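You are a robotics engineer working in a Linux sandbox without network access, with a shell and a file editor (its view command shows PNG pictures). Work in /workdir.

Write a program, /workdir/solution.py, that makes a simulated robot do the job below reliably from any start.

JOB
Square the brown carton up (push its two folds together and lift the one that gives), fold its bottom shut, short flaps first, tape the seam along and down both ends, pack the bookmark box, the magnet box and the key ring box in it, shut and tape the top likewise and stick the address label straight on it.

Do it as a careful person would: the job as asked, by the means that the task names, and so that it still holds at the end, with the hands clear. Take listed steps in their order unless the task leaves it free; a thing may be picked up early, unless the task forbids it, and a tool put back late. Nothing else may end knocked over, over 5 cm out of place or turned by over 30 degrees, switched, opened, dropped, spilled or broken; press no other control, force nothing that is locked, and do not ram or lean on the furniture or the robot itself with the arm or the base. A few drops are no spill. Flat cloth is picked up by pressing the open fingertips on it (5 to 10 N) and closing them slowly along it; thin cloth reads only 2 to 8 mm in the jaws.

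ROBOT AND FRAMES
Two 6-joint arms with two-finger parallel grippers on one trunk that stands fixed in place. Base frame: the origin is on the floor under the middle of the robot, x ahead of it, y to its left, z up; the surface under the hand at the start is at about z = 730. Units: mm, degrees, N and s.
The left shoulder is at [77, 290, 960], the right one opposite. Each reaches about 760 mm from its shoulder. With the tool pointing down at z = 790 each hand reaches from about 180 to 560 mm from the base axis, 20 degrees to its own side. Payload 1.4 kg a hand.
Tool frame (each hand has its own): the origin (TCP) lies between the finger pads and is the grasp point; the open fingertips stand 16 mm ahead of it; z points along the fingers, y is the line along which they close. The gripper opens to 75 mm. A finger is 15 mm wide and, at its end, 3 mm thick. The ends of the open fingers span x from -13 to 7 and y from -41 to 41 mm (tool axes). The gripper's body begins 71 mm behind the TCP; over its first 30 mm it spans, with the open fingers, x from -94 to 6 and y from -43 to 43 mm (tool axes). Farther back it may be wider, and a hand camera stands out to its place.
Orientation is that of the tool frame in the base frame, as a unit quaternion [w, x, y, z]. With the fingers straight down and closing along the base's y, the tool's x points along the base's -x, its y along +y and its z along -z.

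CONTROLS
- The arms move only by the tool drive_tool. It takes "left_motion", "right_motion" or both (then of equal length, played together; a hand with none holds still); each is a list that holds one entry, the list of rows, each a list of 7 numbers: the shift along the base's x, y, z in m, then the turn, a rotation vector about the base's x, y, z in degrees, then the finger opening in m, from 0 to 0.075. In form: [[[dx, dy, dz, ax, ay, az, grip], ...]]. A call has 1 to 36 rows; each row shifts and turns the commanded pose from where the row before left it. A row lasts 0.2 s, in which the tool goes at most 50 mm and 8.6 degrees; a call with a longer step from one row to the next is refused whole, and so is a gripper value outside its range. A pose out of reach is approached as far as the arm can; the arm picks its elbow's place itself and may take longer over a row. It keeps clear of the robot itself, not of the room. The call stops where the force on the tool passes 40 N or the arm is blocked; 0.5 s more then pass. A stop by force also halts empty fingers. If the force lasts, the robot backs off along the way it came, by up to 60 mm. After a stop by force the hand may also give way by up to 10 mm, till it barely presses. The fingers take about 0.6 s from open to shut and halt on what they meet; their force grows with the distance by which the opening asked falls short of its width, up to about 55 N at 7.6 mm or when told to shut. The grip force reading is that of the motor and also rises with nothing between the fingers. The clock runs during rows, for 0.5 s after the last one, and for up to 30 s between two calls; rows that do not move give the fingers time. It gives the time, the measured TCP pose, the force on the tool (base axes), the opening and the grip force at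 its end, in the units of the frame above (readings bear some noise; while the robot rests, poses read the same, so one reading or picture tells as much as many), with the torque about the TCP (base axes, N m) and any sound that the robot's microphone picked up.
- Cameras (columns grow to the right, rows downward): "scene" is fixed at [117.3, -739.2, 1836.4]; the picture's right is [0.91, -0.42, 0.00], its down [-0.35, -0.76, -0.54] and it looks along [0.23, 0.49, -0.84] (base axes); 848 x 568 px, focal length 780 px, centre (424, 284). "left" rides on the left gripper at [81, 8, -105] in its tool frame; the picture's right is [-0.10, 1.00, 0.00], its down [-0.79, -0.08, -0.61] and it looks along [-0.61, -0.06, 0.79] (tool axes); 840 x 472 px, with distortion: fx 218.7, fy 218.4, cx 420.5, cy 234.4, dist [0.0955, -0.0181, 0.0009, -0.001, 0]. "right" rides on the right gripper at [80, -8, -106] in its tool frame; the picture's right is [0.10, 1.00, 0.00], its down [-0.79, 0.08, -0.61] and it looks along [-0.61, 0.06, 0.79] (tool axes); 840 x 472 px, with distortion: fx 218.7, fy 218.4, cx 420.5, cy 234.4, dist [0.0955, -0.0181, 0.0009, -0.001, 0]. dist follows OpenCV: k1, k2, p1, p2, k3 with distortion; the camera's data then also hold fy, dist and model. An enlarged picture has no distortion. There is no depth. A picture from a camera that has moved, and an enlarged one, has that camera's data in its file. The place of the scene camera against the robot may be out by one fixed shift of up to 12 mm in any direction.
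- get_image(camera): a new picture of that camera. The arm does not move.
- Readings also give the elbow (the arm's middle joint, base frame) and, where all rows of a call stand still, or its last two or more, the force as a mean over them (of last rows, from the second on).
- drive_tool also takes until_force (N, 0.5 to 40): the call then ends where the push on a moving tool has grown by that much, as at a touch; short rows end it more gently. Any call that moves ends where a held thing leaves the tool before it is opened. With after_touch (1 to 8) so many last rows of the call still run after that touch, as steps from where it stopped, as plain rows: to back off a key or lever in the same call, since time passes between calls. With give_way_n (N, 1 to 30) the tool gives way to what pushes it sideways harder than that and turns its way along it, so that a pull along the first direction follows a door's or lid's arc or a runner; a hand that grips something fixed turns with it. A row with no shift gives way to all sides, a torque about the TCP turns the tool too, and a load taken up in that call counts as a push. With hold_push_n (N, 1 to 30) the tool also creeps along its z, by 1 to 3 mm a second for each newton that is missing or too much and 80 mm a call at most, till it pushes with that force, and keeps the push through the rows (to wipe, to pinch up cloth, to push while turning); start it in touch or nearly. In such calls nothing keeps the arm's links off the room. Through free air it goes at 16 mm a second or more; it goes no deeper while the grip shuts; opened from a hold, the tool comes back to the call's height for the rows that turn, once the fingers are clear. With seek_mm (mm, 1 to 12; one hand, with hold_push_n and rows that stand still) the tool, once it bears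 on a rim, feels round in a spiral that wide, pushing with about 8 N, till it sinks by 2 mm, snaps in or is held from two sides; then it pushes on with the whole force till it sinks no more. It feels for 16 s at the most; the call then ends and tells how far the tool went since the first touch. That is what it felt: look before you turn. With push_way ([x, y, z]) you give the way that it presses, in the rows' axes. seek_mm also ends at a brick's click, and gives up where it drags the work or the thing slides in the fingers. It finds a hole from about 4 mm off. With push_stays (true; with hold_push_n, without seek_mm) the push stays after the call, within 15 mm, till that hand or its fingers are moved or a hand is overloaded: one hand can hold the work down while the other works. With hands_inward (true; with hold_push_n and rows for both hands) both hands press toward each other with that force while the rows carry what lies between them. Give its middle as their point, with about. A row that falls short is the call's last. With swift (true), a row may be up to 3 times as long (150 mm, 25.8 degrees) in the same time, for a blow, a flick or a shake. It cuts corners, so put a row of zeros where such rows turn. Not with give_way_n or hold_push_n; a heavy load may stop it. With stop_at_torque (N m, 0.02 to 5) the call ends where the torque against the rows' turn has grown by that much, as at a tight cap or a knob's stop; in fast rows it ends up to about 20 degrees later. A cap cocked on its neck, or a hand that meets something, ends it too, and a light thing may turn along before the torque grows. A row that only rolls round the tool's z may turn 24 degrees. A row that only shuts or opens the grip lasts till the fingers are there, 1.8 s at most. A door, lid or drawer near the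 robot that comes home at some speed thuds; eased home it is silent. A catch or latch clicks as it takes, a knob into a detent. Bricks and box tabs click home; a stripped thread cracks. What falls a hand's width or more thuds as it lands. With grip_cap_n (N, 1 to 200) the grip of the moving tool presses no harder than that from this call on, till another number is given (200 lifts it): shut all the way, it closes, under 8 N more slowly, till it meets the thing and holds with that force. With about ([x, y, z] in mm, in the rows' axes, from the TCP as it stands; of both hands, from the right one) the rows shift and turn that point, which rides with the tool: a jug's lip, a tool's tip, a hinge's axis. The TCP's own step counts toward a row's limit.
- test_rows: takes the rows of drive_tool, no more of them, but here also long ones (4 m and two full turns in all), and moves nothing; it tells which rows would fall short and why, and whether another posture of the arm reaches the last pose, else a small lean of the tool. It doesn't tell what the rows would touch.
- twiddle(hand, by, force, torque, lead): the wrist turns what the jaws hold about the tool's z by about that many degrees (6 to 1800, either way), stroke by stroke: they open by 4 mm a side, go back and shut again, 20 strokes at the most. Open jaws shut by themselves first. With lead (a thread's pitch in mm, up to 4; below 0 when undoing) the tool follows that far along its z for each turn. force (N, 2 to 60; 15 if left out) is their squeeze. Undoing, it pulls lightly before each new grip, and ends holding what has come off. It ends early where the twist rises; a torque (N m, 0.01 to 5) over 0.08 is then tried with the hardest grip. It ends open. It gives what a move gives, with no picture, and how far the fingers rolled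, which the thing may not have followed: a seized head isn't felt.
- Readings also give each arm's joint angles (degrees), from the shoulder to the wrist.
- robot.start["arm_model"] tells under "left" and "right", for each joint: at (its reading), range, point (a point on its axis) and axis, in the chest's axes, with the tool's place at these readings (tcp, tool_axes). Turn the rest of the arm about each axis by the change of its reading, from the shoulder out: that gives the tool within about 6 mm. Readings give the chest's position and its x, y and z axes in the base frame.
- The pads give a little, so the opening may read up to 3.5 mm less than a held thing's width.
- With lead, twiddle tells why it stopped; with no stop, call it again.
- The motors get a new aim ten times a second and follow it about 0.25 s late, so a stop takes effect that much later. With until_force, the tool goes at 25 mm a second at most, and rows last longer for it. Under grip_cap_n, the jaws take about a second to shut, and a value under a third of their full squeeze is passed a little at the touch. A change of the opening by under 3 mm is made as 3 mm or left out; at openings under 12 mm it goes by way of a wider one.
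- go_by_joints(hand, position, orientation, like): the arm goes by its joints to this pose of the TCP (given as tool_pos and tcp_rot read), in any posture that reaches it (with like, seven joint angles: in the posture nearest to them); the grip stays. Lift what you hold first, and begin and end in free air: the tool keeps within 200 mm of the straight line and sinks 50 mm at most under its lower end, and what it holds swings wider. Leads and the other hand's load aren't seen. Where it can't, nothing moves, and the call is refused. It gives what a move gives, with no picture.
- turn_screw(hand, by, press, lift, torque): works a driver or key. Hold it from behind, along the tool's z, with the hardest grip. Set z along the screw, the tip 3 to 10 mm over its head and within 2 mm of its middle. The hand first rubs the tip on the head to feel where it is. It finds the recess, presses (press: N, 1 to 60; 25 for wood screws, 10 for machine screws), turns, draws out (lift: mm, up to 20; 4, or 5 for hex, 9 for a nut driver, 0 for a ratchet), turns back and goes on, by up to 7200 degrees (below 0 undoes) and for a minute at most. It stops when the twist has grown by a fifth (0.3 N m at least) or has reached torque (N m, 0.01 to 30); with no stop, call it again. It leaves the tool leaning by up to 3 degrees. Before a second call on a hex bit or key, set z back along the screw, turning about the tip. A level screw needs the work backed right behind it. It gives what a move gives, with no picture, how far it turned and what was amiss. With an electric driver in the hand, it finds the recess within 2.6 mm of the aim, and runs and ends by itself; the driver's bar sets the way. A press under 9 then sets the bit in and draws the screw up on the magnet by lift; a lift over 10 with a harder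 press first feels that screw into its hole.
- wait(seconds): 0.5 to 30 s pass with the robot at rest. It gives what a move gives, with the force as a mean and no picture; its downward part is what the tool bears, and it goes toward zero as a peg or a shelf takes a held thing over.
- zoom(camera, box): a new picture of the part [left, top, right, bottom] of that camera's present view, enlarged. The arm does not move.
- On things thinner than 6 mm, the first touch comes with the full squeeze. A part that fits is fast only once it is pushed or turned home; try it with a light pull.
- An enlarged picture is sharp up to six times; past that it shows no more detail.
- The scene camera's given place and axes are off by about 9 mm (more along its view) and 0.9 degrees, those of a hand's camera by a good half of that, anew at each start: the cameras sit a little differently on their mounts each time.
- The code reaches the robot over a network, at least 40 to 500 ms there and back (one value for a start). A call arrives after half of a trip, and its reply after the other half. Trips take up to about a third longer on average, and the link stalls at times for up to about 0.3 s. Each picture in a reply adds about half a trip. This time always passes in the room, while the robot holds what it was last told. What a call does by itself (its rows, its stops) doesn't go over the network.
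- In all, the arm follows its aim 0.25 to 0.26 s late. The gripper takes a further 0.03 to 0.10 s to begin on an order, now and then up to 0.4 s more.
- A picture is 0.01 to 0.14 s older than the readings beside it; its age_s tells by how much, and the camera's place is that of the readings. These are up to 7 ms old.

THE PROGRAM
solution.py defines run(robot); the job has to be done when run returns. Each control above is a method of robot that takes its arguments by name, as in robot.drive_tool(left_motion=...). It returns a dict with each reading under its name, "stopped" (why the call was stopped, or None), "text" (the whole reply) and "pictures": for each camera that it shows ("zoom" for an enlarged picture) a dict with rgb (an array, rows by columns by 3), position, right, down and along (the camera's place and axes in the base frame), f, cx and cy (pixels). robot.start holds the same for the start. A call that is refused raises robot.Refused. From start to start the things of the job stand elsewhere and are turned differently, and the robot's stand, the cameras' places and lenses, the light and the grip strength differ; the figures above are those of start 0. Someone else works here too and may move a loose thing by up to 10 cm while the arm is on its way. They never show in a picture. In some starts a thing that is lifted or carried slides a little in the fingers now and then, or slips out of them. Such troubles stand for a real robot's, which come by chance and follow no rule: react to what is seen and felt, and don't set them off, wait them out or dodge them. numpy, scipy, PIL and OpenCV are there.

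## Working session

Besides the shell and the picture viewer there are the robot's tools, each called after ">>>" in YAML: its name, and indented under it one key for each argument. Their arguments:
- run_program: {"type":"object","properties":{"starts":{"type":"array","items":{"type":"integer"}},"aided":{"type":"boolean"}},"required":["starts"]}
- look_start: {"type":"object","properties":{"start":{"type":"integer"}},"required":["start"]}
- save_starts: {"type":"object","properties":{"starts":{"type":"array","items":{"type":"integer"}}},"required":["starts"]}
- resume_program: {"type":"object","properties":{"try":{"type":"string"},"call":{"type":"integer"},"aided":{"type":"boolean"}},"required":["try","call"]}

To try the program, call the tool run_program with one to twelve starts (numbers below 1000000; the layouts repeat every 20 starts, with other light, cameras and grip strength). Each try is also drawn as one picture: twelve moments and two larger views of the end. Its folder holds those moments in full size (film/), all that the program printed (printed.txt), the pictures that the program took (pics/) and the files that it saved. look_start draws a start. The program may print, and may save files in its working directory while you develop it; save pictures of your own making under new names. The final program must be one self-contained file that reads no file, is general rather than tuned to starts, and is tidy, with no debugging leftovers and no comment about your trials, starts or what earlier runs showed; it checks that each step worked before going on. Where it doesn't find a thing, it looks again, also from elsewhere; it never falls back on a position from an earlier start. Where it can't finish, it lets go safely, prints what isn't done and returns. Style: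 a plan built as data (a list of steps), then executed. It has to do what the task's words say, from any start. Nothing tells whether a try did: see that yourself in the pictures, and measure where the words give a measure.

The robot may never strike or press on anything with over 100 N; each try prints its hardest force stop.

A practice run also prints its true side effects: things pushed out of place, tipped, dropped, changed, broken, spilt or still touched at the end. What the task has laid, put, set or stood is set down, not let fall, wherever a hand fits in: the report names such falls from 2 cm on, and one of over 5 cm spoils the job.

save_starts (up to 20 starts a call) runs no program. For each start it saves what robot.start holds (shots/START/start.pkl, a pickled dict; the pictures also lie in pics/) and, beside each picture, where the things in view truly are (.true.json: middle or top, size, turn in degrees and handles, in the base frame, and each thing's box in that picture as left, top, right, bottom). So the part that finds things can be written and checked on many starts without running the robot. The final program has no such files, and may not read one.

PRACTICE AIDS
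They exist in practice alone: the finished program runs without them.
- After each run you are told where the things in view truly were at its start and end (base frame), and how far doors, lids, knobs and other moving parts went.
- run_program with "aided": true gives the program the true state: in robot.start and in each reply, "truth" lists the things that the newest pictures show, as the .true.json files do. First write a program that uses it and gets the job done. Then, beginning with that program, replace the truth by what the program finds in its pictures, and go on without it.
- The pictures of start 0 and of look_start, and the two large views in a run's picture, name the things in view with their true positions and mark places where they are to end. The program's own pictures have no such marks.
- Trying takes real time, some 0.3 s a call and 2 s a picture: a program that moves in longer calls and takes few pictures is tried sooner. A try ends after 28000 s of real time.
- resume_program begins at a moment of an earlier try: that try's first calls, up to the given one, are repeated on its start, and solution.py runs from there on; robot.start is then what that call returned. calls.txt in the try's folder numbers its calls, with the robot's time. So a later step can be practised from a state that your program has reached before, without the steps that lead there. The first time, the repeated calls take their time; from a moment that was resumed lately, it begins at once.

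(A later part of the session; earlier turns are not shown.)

View /workdir/w/a.png

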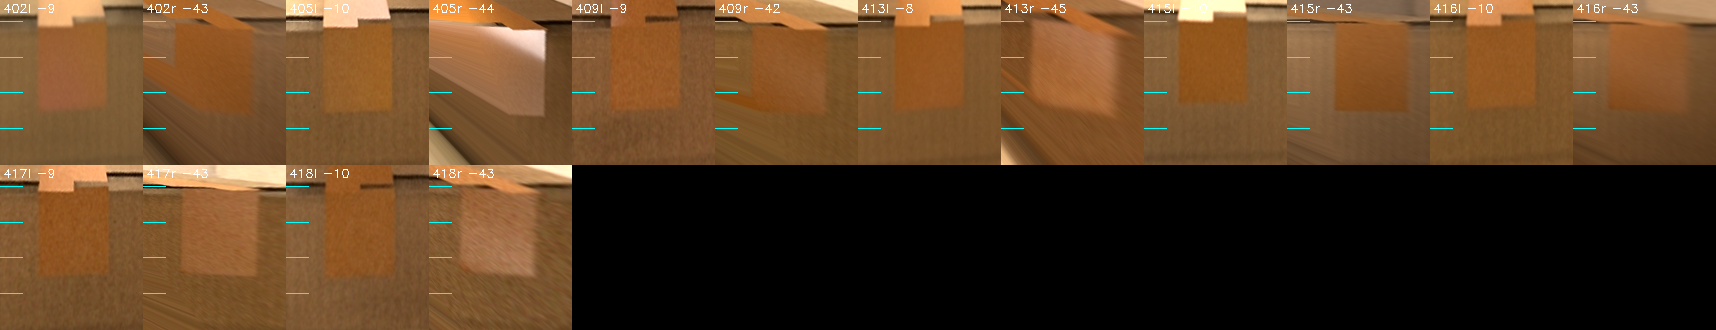

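```bash
cd /workdir/dev; ls ../runs/110_start409/pics | tail -24; cat top.py | head -30; cat off.py
```

```text
630_right.json
630_right.png
632_right.json
632_right.png
634_right.json
634_right.png
645_right.json
645_right.png
647_right.json
647_right.png
649_right.json
649_right.png
654_right.json
654_right.png
659_left.json
659_left.png
667_left.json
667_left.png
672_right.json
672_right.png
676_left.json
676_left.png
685_left.json
685_left.png
"""top views of states"""
from off import *
print=builtins.print
S=0.5
def px(p): return tuple(np.round([(400-p[1])*S,(820-p[0])*S]).astype(int).tolist())
def top(things,title='',extra=(),bulks=()):
    im=np.full((int(760*S),int(1200*S),3),255,'u1')
    for x in range(100,820,100): cv2.line(im,px((x,400)),px((x,-800)),(235,235,235)); cv2.putText(im,str(x),px((x,400)),0,.3,(0,0,0))
    for y in range(-700,400,100): cv2.line(im,px((820,y)),px((60,y)),(235,235,235)); cv2.putText(im,str(y),px((70,y)),0,.3,(0,0,0))
    cv2.line(im,px((161,420)),px((161,-420)),(0,0,0))
    for k,t in list(things.items())+[('x',e) for e in extra]:
        col={'table':(120,120,120),CARTON:(170,90,0),FEEDER:(0,0,0),GUN:(0,150,150),'leaflet':(0,0,255),'x':(255,0,0)}.get(k,(0,160,0))
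        for a,b in t.edges(): cv2.line(im,px(t.at(*a)),px(t.at(*b)),col,1,cv2.LINE_AA)
        if k in (FEEDER,'table'):
            b=t.blocks()[k=='table']; P=[b.centre+b.rotation@(b.half*(i,j,1)) for i,j in((1,1),(1,-1),(-1,-1),(-1,1))]; cv2.polylines(im,[np.array([px(p) for p in P])],True,col)
    for B in bulks:
        for b in B: cv2.circle(im,px(b),max(1,int(b[3]*S)),(200,0,200))
    cv2.putText(im,title,(30,14),0,.5,(0,0,0)); im[-1]=im[:,-1]=0; return im
if __name__=='__main__':
    from dry3 import surveyed
    save(tile([top((surveyed(int(a)) if a.isdigit() else obj(*a.split(':')) if ':' in a else undump(open(f'/tmp/off/{a}.pkl','rb').read())).things,a) for a in sys.argv[1:]],3))
"""offline access to the final modules and to recorded runs"""
import sys,os,glob,types,json,pickle
os.makedirs('/tmp/off',exist_ok=True); os.chdir('/tmp/off')
_src=''.join(open(f).read() for f in sorted(glob.glob('/workdir/fin/[a-z]_*.py')))+open('/workdir/dev/hook.py').read()
mod=types.ModuleType('solution'); sys.modules['solution']=mod; exec(compile(_src,'/tmp/off/solution.py','exec'),mod.__dict__); open('/tmp/off/solution.py','w').write(_src)
globals().update({k:v for k,v in mod.__dict__.items() if not k.startswith('__')})
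mod.Fixed=namedtuple('Fixed','solids'); mod.SPY[:]=[None]; mod._log=sys.stdout
def rundir(r): return sorted(glob.glob(f'/workdir/runs/{r}' if '_' in r else f'/workdir/runs/{r}*'))[0] if r else sorted(glob.glob('/workdir/runs/*'),key=os.path.getmtime)[-1]
def obj(r,name): return undump(open(glob.glob(f'{rundir(r)}/{name}*')[0],'rb').read())
def metas(r):
    f=open(rundir(r)+'/views.pkl','rb'); o=[]
    while True:
        try: o.append(pickle.load(f))
        except EOFError: return o
def views_of(r,rig=None,pick=None):
    fs=[f for f in sorted(glob.glob(rundir(r)+'/pics/*.png'),key=lambda f:int(os.path.basename(f).split('_')[0])) if not os.path.basename(f).startswith('000')]
    M=metas(r); o=[]; fs=fs[len(fs)-M[-1]['number']:] if len(fs)>M[-1]['number'] and False else fs
    for k,m in enumerate(M):
        if pick is not None and k not in pick and k-len(M) not in pick: continue
        v=View.__new__(View); v.__dict__.update(m); v.file=fs[m['number']-1]; assert v.hand in v.file,(v.file,v.hand); v.rgb=cv2.imread(v.file)[...,::-1].copy()
        if rig: v.place(rig)
        o.append(v)
    return o
def save(im,n='a'): cv2.imwrite(f'/workdir/w/{n}.png',np.ascontiguousarray(im[...,::-1]))
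def tile(ims,cols):
    ims=list(ims)+[np.zeros_like(ims[0])]*(-len(ims)%cols); return np.vstack([np.hstack(ims[i:i+cols]) for i in range(0,len(ims),cols)])
def true_things(s):
    T={}
    for f in glob.glob(f'/workdir/shots/{s%20}/pics/*.true.json'):
        for t in json.load(open(f))['things']: T[t['name']]=t
    return T

def shots(run,pics):
    """the views with these picture numbers, placed"""
    job=undump(open(sorted(glob.glob(rundir(run)+'/state*'))[0],'rb').read())
    return views_of(run,job.rig,[k for k,m in enumerate(metas(run)) if m['number'] in pics])
def drawn(v,things,col=(255,0,0),im=None):
    im=v.rgb.copy() if im is None else im
    for t in things:
        for a,b in t.edges():
            P=np.linspace(t.at(*a),t.at(*b),8); px=v.pixels(P)
            if (((P-v.centre)@v.rotation)[:,2]>5).all(): cv2.polylines(im,[np.round(px*8).astype('i4')],False,col,1,cv2.LINE_AA,3)
    return im
```

```bash
cd /workdir/dev; python3 pv.py 110_start409 647 649 659 667 676 685
```

```text
(no output)
```

View /workdir/w/a.png

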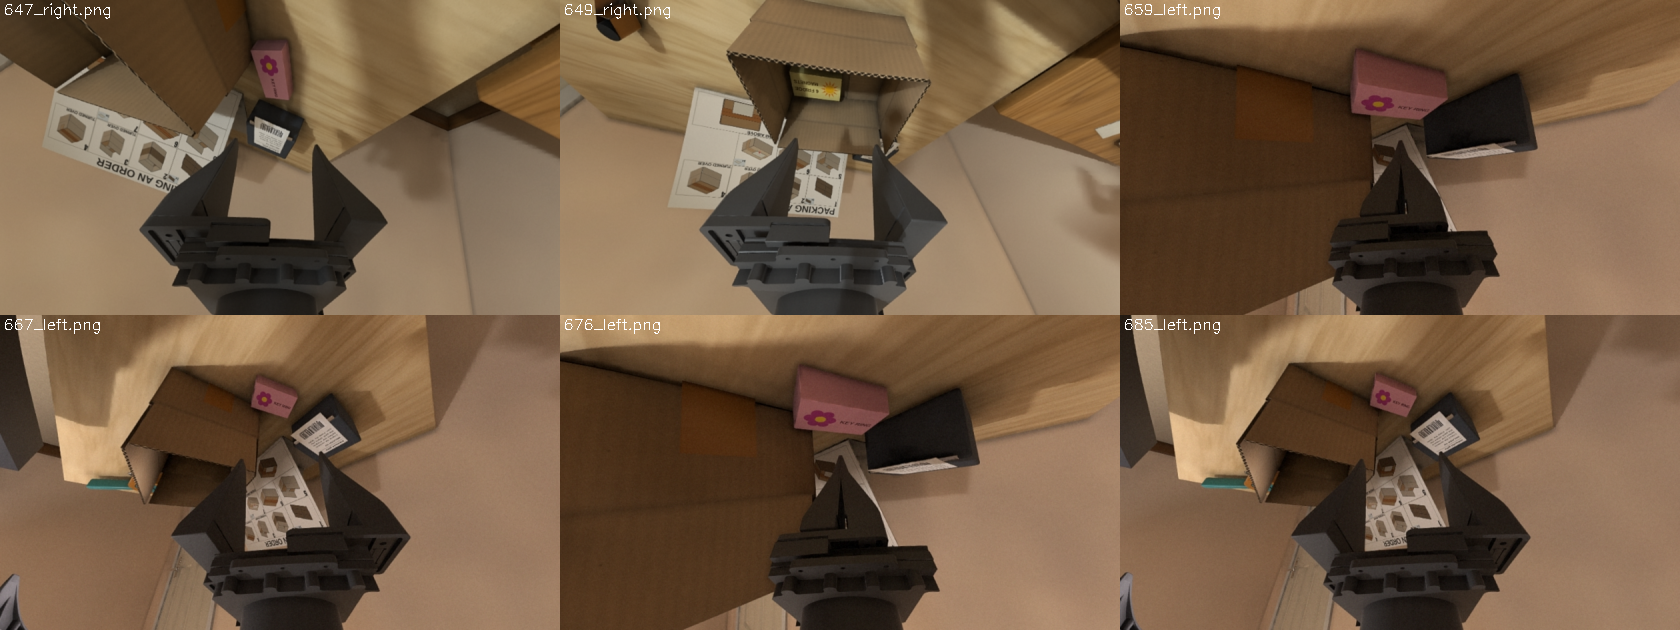

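```bash
cd /workdir/dev; cat D N; echo ----; cat dry3.py; echo ----; cat dry4.py; ls /tmp/off/*.pkl | wc -l; ls /tmp/off/*.pkl | head -30
```

```text
#!/bin/bash
# D FIRST LAST : dry run on all layouts, two at a time
cd /workdir/dev
timeout 570 python3 dry3.py $1 $2 0 2 4 6 8 10 12 14 16 18 > /tmp/dA.txt 2>&1 &
timeout 570 python3 dry3.py $1 $2 1 3 5 7 9 11 13 15 17 19 > /tmp/dB.txt 2>&1
wait; cat /tmp/dA.txt /tmp/dB.txt | sort -n
#!/bin/bash
# N FIRST LAST : noisy dry runs
cd /workdir/dev
timeout ${TO:-570} python3 dry4.py $(seq $1 2 $2) > /tmp/nA.txt 2>&1 &
timeout ${TO:-570} python3 dry4.py $(seq $(($1+1)) 2 $2) > /tmp/nB.txt 2>&1
wait; cat /tmp/nA.txt /tmp/nB.txt | grep -v clean | sort -n; echo clean: $(cat /tmp/nA.txt /tmp/nB.txt | grep -c clean)
----
"""dry3.py FIRST LAST LAYOUTS... : plans steps on a mock from the surveyed state"""
import sys; sys.path.insert(0,'/workdir/dev')
from off import *
import time,traceback,io
mod.DRY=True; mod.print=print=builtins.print
AUDIT=os.environ.get('A')
class Mock:
    class Refused(Exception): pass
    def __init__(s,job): s.job=job; s.rows=0; s.calls=0; s.n=0; s.pics=0; s.truth={}; s.worst={}; s.step=0
    def drive_tool(s,**k):
        rig=s.job.rig; r={**rig[LEFT].reading,**rig[RIGHT].reading,'stopped':None,'text':''}; s.calls+=1
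        for h in HANDS:
            if h+'_motion' not in k: continue
            rows=k[h+'_motion'][0]; p,R=rig[h].sent; s.rows+=len(rows); assert 0<len(rows)<=36
            if k.get('until_force') in (4,5,6): rows=rows[:max(1,len(rows)//2)]; r['stopped']="as much as was asked; on the row's line"
            for w in rows:
                assert norm(w[:3])<.0501 and norm(w[3:6])<8.61 and 0<=w[6]<=.075,w
                p=p+np.array(w[:3])*1000; R=spin(w[3:6])@R; r[h+'_finger_gap']=w[6]*1000
                if AUDIT: s.audit(h,p,R,w[6]*1000)
            if r[h+'_finger_gap']==0:
                f=sys._getframe(); r[h+'_finger_gap']=rig[h].gap() if rig[h].cargo is not None else 3
                while f:
                    if f.f_code.co_name=='pick_box': r[h+'_finger_gap']=f.f_locals['box'].size[1]-2
                    if f.f_code.co_name=='pick_gun': r[h+'_finger_gap']=22
                    f=f.f_back
            q,m=inverse(h,p,R); x,y,z,w=Rotation.from_matrix(R).as_quat()
            r.update({h+'_tool_pos':p,h+'_tcp_rot':[w,x,y,z],h+'_joint angles':np.insert(q,2,0)})
        return r
    def audit(s,h,p,R,g):
        arm=s.job.rig[h]; q,m=inverse(h,p,R); m=min(m,(q-LIMITS[:,0]).min(),(LIMITS[:,1]-q).min()); f=sys._getframe(); names=[]
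        while f: names.append(f.f_code.co_name); f=f.f_back
        where=next(n for n in names if n not in('audit','drive_tool','send','move','grip','settle','follow','travel','brace','feel_down','<genexpr>','park','view_from','find','approach'))
        def note(k,v):
            if v<s.worst.get((s.step,h[0],k),(99,))[0]: s.worst[s.step,h[0],k]=(v,where)
        if m<0: note('lim',m)
        own=arm.bulk(q+arm.model.error(q),g if g or arm.cargo is None else arm.gap())
        rd=balls(h,chain(h,q),g)[:-5]
        v=(gaps(rd[:,:3],OWN_BODY)-rd[:,3]).min()
        if v<2: note('body',v)
        for name,t in s.job.things.items():
            if name in('table',CARTON) or (name==GUN and {'pick_gun','set_down'}&set(names)) or (name==FEEDER and {'reach_label','peel_label'}&set(names)) or (name in BOXES and ({'pick_box','set_down','lower_into_carton'}&set(names) or s.step>15)): continue
            b=t.blocks()
            if not b: continue
            v=(gaps(own[:-5,:3],stacked(b))-own[:-5,3]).min()
            if v<4: note(name.split()[-1 if name not in BOXES else 0],v)
    def wait(s,**k): return {**s.job.rig[LEFT].reading,**s.job.rig[RIGHT].reading,'stopped':None,'text':''}
mod.lacks_colour=lambda *a: False
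class NoView:
    def __init__(s,rig,hand): rig.robot.pics+=1
mod.View=NoView; mod.locate=lambda t,*a,**k: Fit(t,1,1000); mod.refine=mod.locate; Job.accept=mod._accept; Job.sight_load=mod._sight; Rig.settle=lambda *a:None
def _roll(job,stops,steady=None):
    job.rig.heard.append("rip")
    for stop in stops: job.rig.move({RIGHT: roller_aim(job.rig[RIGHT].cargo, job.carton, stop)}, speed=8, turn=4)
mod.bare=lambda *a:0; mod.roll=_roll; mod.climb=lambda job:_roll(job,[Stop(-125,15,2,RIGHT_END,3.5)])
_cmd=Arm.command; Arm.command=lambda a,aim:_cmd(a,aim.pushing(NO_PUSH)); _tq=Arm.loaded_joints; Arm.loaded_joints=lambda a:a.read_joints()-a.model.flex*a.torques(a.read_joints(),a.aim.pushing(NO_PUSH))
_route=Rig.route
def route(rig,hand,goal,solids,*a):
    q=rig[hand].solve(goal)[0]
    if AUDIT and q is not None:
        own=rig[hand].bulk(q,goal.grip); v=(gaps(own[:-5,:3],solids)-own[:-5,3]).min(); k=(rig.robot.step,hand[0],'goal')
        if v<rig.robot.worst.get(k,(6,))[0]: rig.robot.worst[k]=(v,sys._getframe(3).f_code.co_name)
    return _route(rig,hand,goal,solids,*a)
Rig.route=route
mod.catch_folds=lambda job,stop,fold: vec(0,0,0)
_choose=mod.choose; CH=[]
def choose(options,score,what,enough=25,least=2):
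    t=time.process_time(); o,m=best(options,score,enough)
    if not what.startswith('look') or m<least: CH.append(f'{"".join(w[0] for w in what.split())}:{m:.0f}'+(f'@{o.centre[0]:.0f},{o.centre[1]:.0f},{o.yaw:.0f}' if isinstance(o,Thing) else f'={o}' if isinstance(o,(int,float)) else '')+(f'({time.process_time()-t:.0f}s)' if time.process_time()-t>4 else ''))
    if m<least: raise Trouble('no room to '+what)
    return o
mod.choose=choose
def surveyed(n):
    f=sorted(g for g in glob.glob('/workdir/runs/*/state01_*.pkl') if int(g.split('start')[1].split('/')[0])%20==n and int(g.split('/')[3][:3])>=72)
    if f: return undump(open(f[-1],'rb').read())
    job=obj('072_start6','state01'); T=true_things(n); th=job.things
    if os.path.exists(f'/tmp/off/things{n}.pkl'):
        L=undump(open(f'/tmp/off/things{n}.pkl','rb').read())
        for t in L:
            name={Feeder:FEEDER,Carton:CARTON,Gun:GUN,Table:'table',Leaflet:'leaflet'}.get(type(t)) or next(k for k in BOXES if BOXES[k][0]==tuple(t.size))
            th[name]=t
        return job
if __name__=='__main__':
  first,last=int(sys.argv[1]),int(sys.argv[2])
  for n in map(int,sys.argv[3:] or range(20)):
    job=surveyed(n) if first==1 else undump(open(f'/tmp/off/dry{n}_{first}.pkl','rb').read()) if os.path.exists(f'/tmp/off/dry{n}_{first}.pkl') else None
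    if job is None: continue
    m=job.rig.robot=Mock(upgrade(job)); CH.clear(); t=time.process_time(); res='ok'
    for k in range(first,last+1):
        if os.path.exists(f'/tmp/off/dry{n}_{k+1}.pkl'): os.remove(f'/tmp/off/dry{n}_{k+1}.pkl')
    for k in range(first,last+1):
        m.step=k
        try: PLAN[k].action(job,*PLAN[k].arguments)
        except Exception as e:
            res=f'FAIL {k} {e!r:.90} '+' '.join(f'{f.name}:{f.lineno}' for f in traceback.extract_tb(e.__traceback__)[1:][-4:]); job.rig.robot=None; dump(job,f'/tmp/off/fail{n}.pkl'); break
        job.rig.robot=None; dump(job,f'/tmp/off/dry{n}_{k+1}.pkl'); job.rig.robot=m
    print(n,res,f'{m.calls}c {m.pics}p {time.process_time()-t:.0f}s',*(CH if os.environ.get('V') or res!='ok' else []),*(f'[{k[0]}{k[1]} {k[2]} {v[0]:.0f} {v[1]}]' for k,v in m.worst.items()),flush=True)
----
"""dry4.py SEEDS... : whole job on a mock with scatter, moved things and slips; layout = seed % 20"""
from dry3 import *
import dry3
mod._log=open(os.devnull,'w'); OUT=[]; mod.print=lambda *a: OUT.append(f'{M.step}:'+a[0].split(': ',1)[-1][:70])
TRUE={}; SEEN={}
def kind(t): return {Carton:(4,2.2),Box:(3.5,2),Gun:(5,2)}.get(type(t),(0,0))
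def accept(job,name,fit,doubt=0):
    t=fit.thing
    if name in TRUE: t=TRUE.pop(name)
    else:
        s=SEEN.get(name,t); a,b=kind(t)
        if displacement(s,t)<0.5 or norm(s.centre-t.centre)<0.01 and name in BOXES: a,b=a/4,b/5
        t=t.placed(t.centre+R.normal(size=3)*a,t.yaw+R.normal()*b)
    SEEN[name]=t; return mod._accept(job,name,Fit(t,1,1000))
Job.accept=accept; Job.search=lambda job,name,views: Fit(job.things[name],1,1000)
def lands(job,name,t,reach,turn,least):
    tb=job.things['table']
    for k in range(300):
        d=rz(R.uniform(0,360))[:,0]*R.uniform(*reach)*(1+k/100*(turn>0)); p=t.placed(t.centre+d,t.yaw+R.normal()*turn)
        if isinstance(t,Box):
            p=p.laid(tb,p.centre,p.yaw)
            if len({tb.level(o) for o in p.outline})>1 or (not turn and p.floor!=t.floor): continue
        if gaps(p.outline,job.rig.solids('table',name)).min()>least and (tb.overhang(p.outline)<20 or getattr(p,'floor',0)>745): return p
_app=Job.approach
def approach(job,name,goals,*a,**k):
    if M.moves and (name in BOXES or name==GUN or name==CARTON and M.step==3 and job.carton.shear<10) and R.random()<0.15:
        p=lands(job,name,job.things[name],(40,100),0,15)
        if p: M.moves-=1; TRUE[name]=p; OUT.append(f'{M.step}:MOVE {name[:4]}{p.centre[:2].round().astype(int).tolist()}')
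    _app(job,name,goals,*a,**k)
Job.approach=approach
class Slippy(Mock):
    def drive_tool(s,**k):
        for h,l in s.job.loads.items():
            if s.slips and l.name in BOXES and h+'_motion' in k and len(k[h+'_motion'][0])>5 and sys._getframe(2).f_code.co_name=='follow' and R.random()<0.2:
                rows=k[h+'_motion'][0]; r=super().drive_tool(**{h+'_motion':[rows[:R.integers(1,len(rows))]]})
                b=s.job.rig[h].cargo.carried(Aim(*s.job.rig[h].pose(np.delete(r[h+'_joint angles'],2)),0)); p=lands(s.job,l.name,l.origin.placed(b.centre,b.yaw),(0,50),25,0.5)
                if p is None: break
                s.slips-=1; TRUE[l.name]=p; OUT.append(f'{s.step}:SLIP {l.name[:4]}{p.centre[:2].round().astype(int).tolist()}{p.yaw:.0f}'); r[h+'_finger_gap']=0; r['stopped']='left the tool'; return r
        return super().drive_tool(**k)
if __name__=='__main__':
  for seed in map(int,sys.argv[1:]):
    R=np.random.default_rng(seed); job=upgrade(surveyed(seed%20)); M=job.rig.robot=Slippy(job); M.moves=int(R.random()<.7); M.slips=int(R.random()<float(os.environ.get('SL',.5))); OUT.clear(); TRUE.clear(); SEEN.clear(); t0=time.process_time(); res='ok'
    job.rig.random=np.random.default_rng(seed); sh=R.normal(size=3)*3
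    for n,t in job.things.items(): job.things[n]=t.placed(t.centre+sh+R.normal(size=3)*1.5,t.yaw+R.normal()*.4*(n!='table'))
    SEEN.update(job.things)
    for k in range(1,25):
        M.step=k; job.rig.robot=None; dump(job,f'/tmp/off/pre{seed}.pkl'); job.rig.robot=M
        try: ok=mod._attempt(job,PLAN[k])
        except Exception as e: ok=False; OUT.append(f'CRASH {e!r:.90} '+' '.join(f'{f.name}:{f.lineno}' for f in traceback.extract_tb(e.__traceback__)[-4:]))
        if not ok: res=f'FAIL {k}'; job.rig.robot=None; dump(job,f'/tmp/off/fail{seed}.pkl'); break
    else: os.remove(f'/tmp/off/pre{seed}.pkl')
    O=[o for o in dict.fromkeys(OUT) if not o.endswith(('has moved.','left the tool.'))]; W=[f'[{k[0]}{k[1]} {k[2]} {v[0]:.0f} {v[1]}]' for k,v in M.worst.items() if v[0]<-1]
    if res!='ok' or W or any('MOVE' not in o and 'SLIP' not in o for o in O): print(seed,f'L{seed%20}',res,f'{time.process_time()-t0:.0f}s',' | '.join(O),*W,flush=True)
    else: print(seed,'clean',flush=True)
630
/tmp/off/cal_090_start0.pkl
/tmp/off/cal_090_start10.pkl
/tmp/off/cal_090_start11.pkl
/tmp/off/cal_090_start13.pkl
/tmp/off/cal_090_start14.pkl
/tmp/off/cal_090_start16.pkl
/tmp/off/cal_090_start8.pkl
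/tmp/off/cal_090_start9.pkl
/tmp/off/cal_091_start1.pkl
/tmp/off/cal_091_start15.pkl
/tmp/off/cal_091_start17.pkl
/tmp/off/cal_091_start18.pkl
/tmp/off/cal_091_start19.pkl
/tmp/off/cal_091_start3.pkl
/tmp/off/cal_091_start4.pkl
/tmp/off/cal_091_start5.pkl
/tmp/off/dry0_10.pkl
/tmp/off/dry0_11.pkl
/tmp/off/dry0_12.pkl
/tmp/off/dry0_13.pkl
/tmp/off/dry0_14.pkl
/tmp/off/dry0_15.pkl
/tmp/off/dry0_16.pkl
/tmp/off/dry0_17.pkl
/tmp/off/dry0_18.pkl
/tmp/off/dry0_19.pkl
/tmp/off/dry0_2.pkl
/tmp/off/dry0_20.pkl
/tmp/off/dry0_21.pkl
/tmp/off/dry0_22.pkl
```

```bash
cd /workdir; cat fin/k_turn.py
```

```text
# ---------------------------------------------------------------- turning the carton over

def best_tool(job, usual, moments, floor=-math.inf, enough=12):
    """Of the tool orientations round a usual heading, tilt and roll: the one that suits the moments, and the margin."""
    tools = (leaning(*np.add(usual, change)) for change in nearest_first(both_ways(20, 2), both_ways(10, 1), both_ways(30, 1)))
    return best(tools, lambda tool, low: job.rig.ease(moments(tool), [CARTON], max(low, floor)), enough)


def steering_tip(carton, hand, tool, off, along, up=0, force=0):
    """The fingertips on a long wall: off its middle they turn the carton."""
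    aim = tip_at(carton.at(SIDE[hand] * (86.4 + off), SIDE[hand] * along, 15 + up), tool)
    return aim.pushing(-SIDE[hand] * force * carton.rotation[:, 0])


def lever(carton, target):
    """How far off the walls' middles the fingertips begin."""
    turn = wrap(target.yaw - carton.yaw)
    return math.copysign(70, turn) * (abs(turn) > 3)


def steering_tools(job, target, floor=-math.inf):
    def moments(hand, tool):
        return [{hand: steering_tip(job.carton, hand, tool, 25, first, 60)},
                *({hand: steering_tip(place, hand, tool, 0, along), "at": place} for place, along in
                  ((job.carton, first), (turned, first), (turned, 0), (target, 0)))]
    turned, first = job.carton.placed(job.carton.centre, target.yaw), lever(job.carton, target)
    return {hand: best_tool(job, usual, partial(moments, hand), floor)
            for hand, usual in ((LEFT, (-100, 50, -150)), (RIGHT, (80, 40, 150)))}


def steer(job, target):
    """Turns the upright carton between two fingertips, then slides it between them."""
    rig, tools, first = job.rig, steering_tools(job, target), lever(job.carton, target)

    def tips(place, off=0, up=0, along=first, force=0):
        return {hand: steering_tip(place, hand, tools[hand][0], off, along, up, force) for hand in HANDS}

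    job.approach(CARTON, tips(job.carton, 25, 60))
    rig.move(tips(job.carton, 25))
    rig.settle(*HANDS)
    turned = job.carton.placed(job.carton.centre, target.yaw)
    if first:
        rig.move(*(tips(place) for place in [job.carton, *between(job.carton, turned, 4)]), speed=8)
        rig.move(tips(turned, 14), tips(turned, 14, 0, 0), speed=15)
    rig.move(tips(turned, -3, 0, 0, 3), speed=8)
    rig.move(tips(target, -3, 0, 0, 3), speed=8)
    rig.move(tips(target, 4, 0, 0), speed=3)
    job.carton = target
    rig.move(tips(target, 25, 0, 0), tips(target, 25, 60, 0))
    if not job.glance(CARTON, HANDS, spans={"x": 21, "y": 21, "yaw": 12}):
        job.find(CARTON, RIGHT)


def bring_in_reach(job, target, moments):
    """Steers a carton that has strayed toward a target, until the hands can do these moments of work on it."""
    for _ in range(4):
        if job.rig.ease(moments(job.carton), [CARTON]) > -3:
            return
        steer(job, between(job.carton, job.carton.placed(target.centre, target.yaw),
                           1 + int(abs(wrap(target.yaw - job.carton.yaw)) / 35))[0])


def turning_spot(job, target):
    """The nearest place where the carton meets nothing as it is turned, and then slid to the target."""
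    def score(place, floor):
        turned = place.placed(place.centre, target.yaw)
        return min(job.space(stage, CARTON, overhang=25) for stage in between(place, turned, 6) + between(turned, target, 6))

    shifts = nearest_first(both_ways(12, 4) + [-60, -72], both_ways(20, 3))
    return best((job.carton.placed(job.carton.centre + (x, y, 0), job.carton.yaw) for x, y in shifts), score,
                min(18, score(target, 0) - 1))[0]


def tipped(carton, angle):
    """The carton, standing on its flaps, tipped about the lower edge of the near one."""
    rotation = carton.rotation @ ry(-angle)
    return replace(carton, centre=carton.at(-83.4, 0, -131) + rotation @ (83.4, 0, 131), rotation=rotation)


def lying(carton):
    """The carton once it has been tipped onto its near wall, with its open end as the one to be worked on."""
    return Carton(tipped(carton, 90).centre, rz(carton.yaw + 180) @ ry(-90), under=90.0).resting()


def tipping_push(carton, tool, angle, off=0):
    return tip_at(tipped(carton, angle).at(86.4 + off, 0, 37), tool)


def foot_stop(carton, tool, off=0):
    return tip_at(carton.at(-88.4 - off, 0, -123), tool)


def receiver(carton, angle, back=0):
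    """The right fingers under the upper edge of the near wall."""
    rotation = sideways(carton.yaw - 15, np.interp(angle, (70, 85), (15, 30)), 1)
    point = tipped(carton, angle).at(-83.4, 0, 53) + (22 - back) * rotation[:, 2] - 6 * UP
    return tip_at(at_height(point, max(point[2], TABLE_Z + 7)), rotation)


def tipping_tools(job, carton, floor=-math.inf):
    def pushes(tool):
        return [{LEFT: tipping_push(carton, tool, angle), "at": tipped(carton, angle)} for angle in (0, 20, 40)]

    def stops(tool):
        return [{RIGHT: foot_stop(carton, tool), "at": tipped(carton, 20)}, {RIGHT: foot_stop(carton, tool, 40).up(60)},
                *({RIGHT: foot_stop(carton, tool, 20).back(70).toward(receiver(carton, 44, 40), share)} for share in (0, 0.3, 0.5, 0.7))]

    return {LEFT: best_tool(job, (-80, 50, -90), pushes, floor), RIGHT: best_tool(job, (60, 60, 90), stops, floor)}


def packing_stands(carton):
    spots = nearest_first(both_ways(20, 2) + [-60, -80], both_ways(20, 2), both_ways(10, 1))
    upright = Carton(vec(0, 0, 0), np.eye(3), under=carton.under).resting()
    return [upright.placed(vec(400 + x, -200 + y, 0), yaw - 165) for x, y, yaw in spots]


def second_raisings(job, carton, count=12):
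    stands = [stand for stand in packing_stands(carton) if job.space(stand, CARTON) > 25][:count]
    pinches = nearest_first((-30, 0, -60), (30, 45, 15), (20, 28, 35))
    return (raising(carton, stand, along, skew, dip, -1) for stand in stands for along, skew, dip in pinches)


def turning_ease(job, carton, floor):
    moments = [{RIGHT: receiver(carton, angle, back)} for angle, back in ((44, 40), (44, 0), (70, 0), (85, 0), (85, 45))]
    least = carton_ease(job, moments, [tipped(carton, angle) for angle in (0, 45, 90)], floor)
    for tools in (tipping_tools, steering_tools):
        if least > floor:
            least = min(least, *(margin for _, margin in tools(job, carton, floor).values()))
    if least > floor:
        ways = second_raisings(job, lying(carton), 1)
        least = min(least, best(ways, lambda way, low: raising_ease(job, way, max(low, floor)), least)[1])
    return least


def sure_turning_ease(job, carton, floor):
    """The same, allowing for a carton that ends a few degrees off."""
    least = math.inf
    for off, grace in ((0, 0), (-3, 5), (3, 5)):
        least = min(least, grace + turning_ease(job, carton.varied("yaw", off), floor - grace)) if least > floor else least
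    return least


def set_sideways(job):
    """Turns the carton until it can be tipped to the right."""
    job.find(CARTON, RIGHT)
    spots = nearest_first(both_ways(15, 2) + [-45, -60, -75], both_ways(20, 2), both_ways(6, 1) + [12, 18])
    target = choose((job.carton.placed(vec(400 + x, -50 + y, 0), 78 + yaw) for x, y, yaw in spots),
                    partial(sure_turning_ease, job), "turn the carton over", enough=10, least=-6)
    needed, spot = min(3, turning_ease(job, target, -5) - 5), turning_spot(job, target)
    if lever(job.carton, target) and displacement(job.carton, spot) > 1:
        steer(job, spot)
    for _ in range(3):
        if displacement(job.carton, target) < 32 and turning_ease(job, job.carton, needed) > needed:
            return
        steer(job, target)


def tip_over(job):
    """Tips the carton with the left hand and lowers it onto its side with the right."""
    if not job.carton.upright:
        return
    rig = job.rig
    (push_tool, _), (stop_tool, _) = tipping_tools(job, job.carton).values()
    job.approach(CARTON, {LEFT: tipping_push(job.carton, push_tool, 0, 25), RIGHT: foot_stop(job.carton, stop_tool, 40).up(60)})
    carton = job.carton
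    push, stop = partial(tipping_push, carton, push_tool), partial(foot_stop, carton, stop_tool)
    rig.move({LEFT: push(0, 20), RIGHT: stop(20).up(6)})
    rig.settle(*HANDS)
    rig.move({RIGHT: stop()}, speed=8)
    rig.move(*({LEFT: push(angle)} for angle in range(0, 21, 5)), speed=6)
    rig.move({RIGHT: stop(20).back(70)}, {RIGHT: receiver(carton, 44, 40)})
    rig.settle(RIGHT)
    rig.move({RIGHT: receiver(carton, 44)}, speed=15)
    rig.move(*({LEFT: push(angle)} for angle in range(25, 41, 5)), speed=6)
    rig.move({LEFT: push(40, 30)})
    rig.move(*({RIGHT: receiver(carton, angle)} for angle in range(50, 86, 5)), speed=8)
    rig.move({RIGHT: receiver(carton, 85, 45)}, speed=5)
    job.carton = lying(carton)
    rig.move({RIGHT: rig[RIGHT].aim.up(100)})
    job.find(CARTON, LEFT, SIDES, {"x": 21, "y": 21, "yaw": 12})


def stand_on_bottom(job):
    if not job.carton.upright:
        raise_carton(job, LEFT, partial(second_raisings, job))
        job.carton = job.carton.turned_about()
    job.park(LEFT)
    job.find(CARTON, RIGHT, SIDES, {"x": 21, "y": 21, "yaw": 12})
```

```bash
cd /workdir/dev; cat > q1.py <<'E'
from dry3 import *
from top import top
job=upgrade(obj('110_start409','state15')); m=job.rig.robot=Mock(job)
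n='key ring box'; job.things[n]=job.things[n].laid(job.things['table'],vec(444,-27,0),25)
print(job.carton.centre,job.carton.yaw,job.carton.flaps if hasattr(job.carton,'flaps') else '')
ims=[top(job.things,'409')]
_c=mod.choose
def ch(o,s,w,**k):
    r=_c(o,s,w,**k)
    if w.startswith('slide'): print(r[1].centre,r[2],r[3].round(2))
    return r
mod.choose=ch
mod.slide_free(job,[n]); print(CH)
j2=obj('110_start415','state14'); ims.append(top(j2.things,'415'))
j2=obj('110_start402','state13'); ims.append(top(j2.things,'402'))
save(tile(ims,3))
E
python3 q1.py 2>&1 | tail; sed -n '/^class Rig/,$p' ../fin/b_rig.py
```

```text
[ 392.5 -205.   782.7] 15.164756891527645 (-0.3051135892140788, 2.0, 2.0, -1.6166135782980615)
[444.  -2. 744.] left [[-0.6  0.6  0.6]
 [ 0.4  0.8 -0.4]
 [-0.7  0.  -0.7]]
['stkrbf:19']
class Rig:
    """Moves the arms in true coordinates, round the things that stand in the room."""

    def __init__(self, robot):
        self.robot = robot
        self.arms = {hand: Arm(hand, robot.start) for hand in HANDS}
        self.things = {}
        self.heard = []
        self.random = np.random.default_rng(0)

    def __getitem__(self, hand):
        return self.arms[hand]

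    def solids(self, *without, extra=()):
        standing = [b for name, thing in self.things.items() if name not in without for b in thing.blocks()]
        return stacked(ROBOT_BODY + standing + list(extra))

    def take_reading(self, reply):
        for arm in self.arms.values():
            arm.reading = {name: value for name, value in reply.items() if name.startswith(arm.hand + "_")}
        self.heard += re.findall(r"[a-z]+", " ".join(re.findall(r"heard: (.*)", reply["text"])))

    # -- straight moves

    def send(self, tracks, **options):
        """Plays equally long lists of aims. Gives the reason for a stop, if any."""
        poses = {hand: [self[hand].sent] + [self[hand].command(aim) for aim in track] for hand, track in tracks.items()}
        count = len(next(iter(tracks.values())))
        plan = []
        for i in range(count):
            ends = {hand: (Aim(*poses[hand][i], 0), Aim(*poses[hand][i + 1], tracks[hand][i].grip)) for hand in tracks}
            parts = max(rows_between(a, b, 49, 8.5) for a, b in ends.values())
            plan += [(i, {hand: a.toward(b, (k + 1) / parts) for hand, (a, b) in ends.items()}) for k in range(parts)]
        for first in range(0, len(plan), 36):
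            batch = plan[first:first + 36]
            lines = {hand: [Aim(*self[hand].sent, 0)] + [row[hand] for _, row in batch] for hand in tracks}
            motions = {f"{hand}_motion": [[row_of(a, b) for a, b in zip(line, line[1:])]]
                       for hand, line in lines.items()}
            reply = self.robot.drive_tool(**motions, **options)
            self.take_reading(reply)
            stop = reply["stopped"] or next((line for line in reply["text"].splitlines() if "out of reach" in line), None)
            shorts = np.array(re.findall(r"\(row (\d+):.*?short by ([0-9.]+) mm and ([0-9.]+) degrees", reply["text"]), float)
            slight = not reply["stopped"] and len(shorts) and (shorts[:, 1:] <= SLIGHT).all()
            played = int(shorts[0, 0]) if slight else len(batch)
            reached = batch[played - 1][0]
            for hand, line in lines.items():
                self.book(self[hand], line[:played + 1], tracks[hand][reached],
                          stop if not slight or f"{hand} hand" in stop else None)
                self[hand].aim = tracks[hand][reached] if slight else self[hand].aim
            if slight:
                return (self.send({hand: track[reached + 1:] for hand, track in tracks.items()}, **options)
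                        if reached + 1 < count else None)
            if stop:
                for hand in set(HANDS) - set(tracks):
                    self[hand].sent = self[hand].read_pose()
                return stop
        return None

    def brace(self, hand):
        """A stop slackens the idle hand too: this takes its push or its load up again."""
        if any(self[hand].aim.push) or self[hand].cargo is not None:
            self.send({hand: [self[hand].aim]})

    @staticmethod
    def book(arm, line, aim, stop):
        """Notes where a call has left the commanded pose."""
        if not stop:
            arm.sent, arm.aim = (line[-1].tcp, line[-1].rotation), aim
            return
        arm.sent = arm.read_pose()
        if "on the row's line" in stop:
            spots = [a.toward(b, share) for a, b in zip(line, line[1:]) for share in np.linspace(0, 1, 11)]
            nearest = min(spots, key=lambda spot: norm(spot.tcp - arm.sent[0]))
            arm.sent = nearest.tcp, nearest.rotation
        short = re.match(rf"{arm.hand} hand out of reach.*\(row (\d+):.* short by ([0-9.]+) mm", stop)
        if short and norm(arm.sent[0] - line[int(short[1])].tcp) > float(short[2]) + 6:  # it leans on something
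            last, before = line[int(short[1])], line[int(short[1]) - 1]
            reached = last.toward(before, min(1, float(short[2]) / max(norm(last.tcp - before.tcp), 1)))
            arm.sent = reached.tcp, reached.rotation
        arm.aim = aim
        arm.aim = arm.here()

    def move(self, *steps, speed=25, turn=7, touch=None, loose=False, **options):
        """Goes straight through the steps, each a dict of aims by hand; speed and turn are per row.

        With touch (N) it ends at a touch and tells whether there was one. With loose, it goes on
        when something that lay between the fingers leaves them.
        """
        latest = {hand: self[hand].aim for step in steps for hand in step}
        tracks = {hand: [] for hand in latest}
        for step in steps:
            goal = {**latest, **step}
            count = max(rows_between(latest[hand], goal[hand], speed, turn) for hand in goal)
            for hand in goal:
                tracks[hand] += [latest[hand].toward(goal[hand], (i + 1) / count) for i in range(count)]
            latest = goal
        if touch:
            options["until_force"] = touch
        stop, idle = self.send(tracks, **options), set(HANDS) - set(tracks)
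        while stop and loose and "left the tool" in stop:
            for hand in idle:
                self.brace(hand)
            done = int(np.argmin(sum(cdist([self[hand].aim.tcp], [aim.tcp for aim in track])[0]
                                     for hand, track in tracks.items())))
            done = min(done + 1, len(next(iter(tracks.values()))) - 1)
            tracks = {hand: track[done:] for hand, track in tracks.items()}
            stop = self.send(tracks, **options)
        if stop and not (touch and "as much as was asked" in stop):
            raise Trouble(stop.split(";")[0])
        for hand in idle if stop else ():
            self.brace(hand)
        return bool(stop)

    def grip(self, hands, opening, force=200):
        """Opens or shuts the fingers where they are."""
        step = {hand: self[hand].aim.gripping(opening) for hand in hands}
        self.move(step, loose=True, grip_cap_n=force)

    def settle(self, *hands):
        """Makes up for friction in the joints, until the hands are at their aims."""
        for _ in range(2):
            off = [hand for hand in hands if rows_between(self[hand].here(), self[hand].aim, 1.2, 0.7) > 1]
            if not off:
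                return
            for hand in off:
                self[hand].correct(0.85)
            self.move({hand: self[hand].aim for hand in off})

    def feel_down(self, hand, depth, force=4):
        """Lowers the hand to a touch and gives the aim there."""
        if not self.move({hand: self[hand].aim.up(-depth)}, speed=4, touch=force):
            raise Trouble(f"the {hand} hand found nothing under it")
        return self[hand].aim

    # -- moves through free air

    def clearance(self, hand, q, grip, solids, other):
        own = self[hand].bulk(q, grip)
        return min(self[hand].room(q, grip, own, solids), apart(own, other) - ARMS_APART)

    def ease(self, moments, without=(), floor=-math.inf):
        """The least margin over some moments, in mm to anything; a degree to a joint's limit counts as 3.

        A moment is a dict of aims by hand. Under "at" it may have a thing that the fingertips work on:
        to that and to the table, the fingers may come the nearer the nearer their tips are. Under
        "cargo" it may have what the hands hold, by hand.
        """
        least, solved = math.inf, []
        for moment in moments:
            joints = {}
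            for hand in moment.keys() & HANDS:
                joints[hand], margin = self[hand].solve(moment[hand])
                least = min(least, 3 * margin if margin > 0 else margin - 200)
                if least <= floor or joints[hand] is None:
                    return least
            solved.append((moment, joints))
        solids, table = self.solids("table", *without), self.things["table"].blocks()
        for moment, joints in solved:
            worked, bulks = stacked(table + (moment["at"].blocks() if "at" in moment else [])), []
            for hand, q in joints.items():
                aim, cargo = moment[hand], moment.get("cargo", {}).get(hand)
                own = balls(hand, self[hand].model.links(q), aim.grip, cargo)
                depth = np.linalg.norm(((own[:, :3] - aim.tcp) @ aim.rotation - TIP)[:, ::2], axis=1)
                depth[TOOL_BALLS:len(own) - ARM_BALLS] = 0
                close = (gaps(own[:, :3], worked).min(0) - own[:, 3]) * np.maximum(1, 90 / np.maximum(depth, 1))
                give = self[hand].give(q, aim) if any(aim.push) else 0.0
                least = min(least, close[depth > 26].min(), self[hand].room(q, aim.grip, own, solids, give))
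                bulks.append(balls(hand, self[hand].model.links(q + give), aim.grip, cargo) if any(aim.push) else own)
            for a, b in itertools.permutations(bulks, 2):
                least = min(least, apart(a, b), apart(a[-ARM_BALLS:], b) - ARMS_APART)
            if least <= floor:
                break
        return least

    def route(self, hand, goal, solids, other, distance, room=28.0):
        """Joint angles of a way that keeps clear of everything and ends at that distance from the other arm, or None."""
        arm = self[hand]
        low, high = LIMITS.T + arm.model.offsets + [[1], [-1]]
        first, (last, margin) = np.clip(arm.joints(), low, high), arm.solve(goal)
        grip = max(goal.grip, arm.gap())
        if margin < -1 or apart(arm.bulk(last, grip), other) < distance:
            return None
        ends = [(q, self.clearance(hand, q, grip, solids, other) - 3) for q in (first, last)]
        ahead = min(100, outreach(first) - 20, outreach(last) - 20)

        def free(a, b):
            count = math.ceil(span(a, b) / 18)
            for i in self.random.permutation(count):
                q = a + (b - a) * (i + 1) / count
                needed = min(room, *(least + 0.08 * span(q, end) for end, least in ends))
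                if outreach(q) < ahead or self.clearance(hand, q, grip, solids, other) < needed:
                    return False
            return True

        def sample(spread):
            q = first + (last - first) * self.random.random() + spread * (self.random.normal(size=6) * 20 - (0, 12, 0, 0, 0, 0))
            return np.clip(q, np.maximum(low, (-95, -60, 25, -88, 2, -118)), np.minimum(high, (100, 90, 165, 88, 178, 118)))

        return connect(first, last, free, sample)

    def travel(self, goals, without=(), speed=42):
        """Takes the hands to their goals through free air, one after the other."""
        solids = self.solids(*without)
        for order in itertools.permutations(goals):
            bulks, routes = {hand: self[hand].bulk() for hand in HANDS}, {}
            for hand in order:
                routes[hand] = self.route(hand, goals[hand], solids, bulks[OTHER[hand]], 0 if hand == order[-1] else 45)
                if routes[hand] is None:
                    break
                bulks[hand] = self[hand].bulk(routes[hand][-1], goals[hand].grip)
            else:
                for hand, route in routes.items():
                    self.follow(hand, route, goals[hand], speed)
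                return
        raise Blocked(f"no free way for the {' and '.join(goals)} hand")

    def follow(self, hand, route, goal, speed):
        arm, track = self[hand], []
        for a, b in zip(route, route[1:]):
            spots = [Aim(*arm.pose(a + (b - a) * share), goal.grip) for share in np.linspace(0, 1, 9)]
            count = math.ceil(sum(max(norm(u.tcp - v.tcp) / speed, norm(turn_of(u.rotation @ v.rotation.T)) * 5.4 / speed)
                                  for u, v in zip(spots, spots[1:])) + 1e-6)
            track += [Aim(*arm.pose(a + (b - a) * (i + 1) / count), goal.grip) for i in range(count)]
            track.append(track[-1])
        track[-1] = goal
        arm.trim = np.zeros(6)
        shutting = len(track) // 2 * (goal.grip < arm.gap() - 25)  # the robot checks a call with the fingers as they are
        for part in filter(None, (track[:shutting], track[shutting:])):
            stop = self.send({hand: part})
            if stop:
                raise (Blocked if "the other arm" in stop else Trouble)(stop.split(";")[0])
        if arm.cargo is None and rows_between(Aim(*arm.sent, 0), Aim(*arm.read_pose(), 0), 3, 1.5) > 1:
            arm.sent = arm.read_pose()
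            self.move({hand: goal})


def rows_between(a, b, speed, turn):
    angle = norm(turn_of(b.rotation @ a.rotation.T))
    return max(1, math.ceil(max(norm(b.tcp - a.tcp) / speed, angle / turn) - 1e-6))


def row_of(a, b):
    return [*((b.tcp - a.tcp) / 1000).tolist(), *turn_of(b.rotation @ a.rotation.T).tolist(), float(b.grip) / 1000]


def span(a, b):
    """Roughly how far an arm sweeps between two sets of joint angles (mm)."""
    return norm((a - b) * REACH_PER_DEGREE)


def connect(first, last, free, sample, tries=500):
    """Grows a tree of free moves from each end until they meet, then cuts the corners."""
    if free(first, last):
        return [first, last]
    trees = [[first]], [[last]]

    def nearest(tree, q):
        return min(tree, key=lambda branch: span(branch[-1], q))

    for attempt in range(tries):
        side, q = attempt % 2, sample(min(2.0, 0.4 + attempt / 100))
        branch = nearest(trees[side], q)
        q = branch[-1] + (q - branch[-1]) * min(1, (120 if attempt % 4 > 1 else 400) / max(span(q, branch[-1]), 1))
        if not free(branch[-1], q):
            continue
        trees[side].append(branch + [q])
        rest = nearest(trees[1 - side], q)
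        if free(q, rest[-1]):
            way = branch + [q] + rest[::-1]
            way, short, i = way[::-1] if side else way, [first], 0
            while i < len(way) - 1:
                i = next(j for j in range(len(way) - 1, i, -1) if j == i + 1 or free(way[i], way[j]))
                short.append(way[i])
            return short
    return None
```

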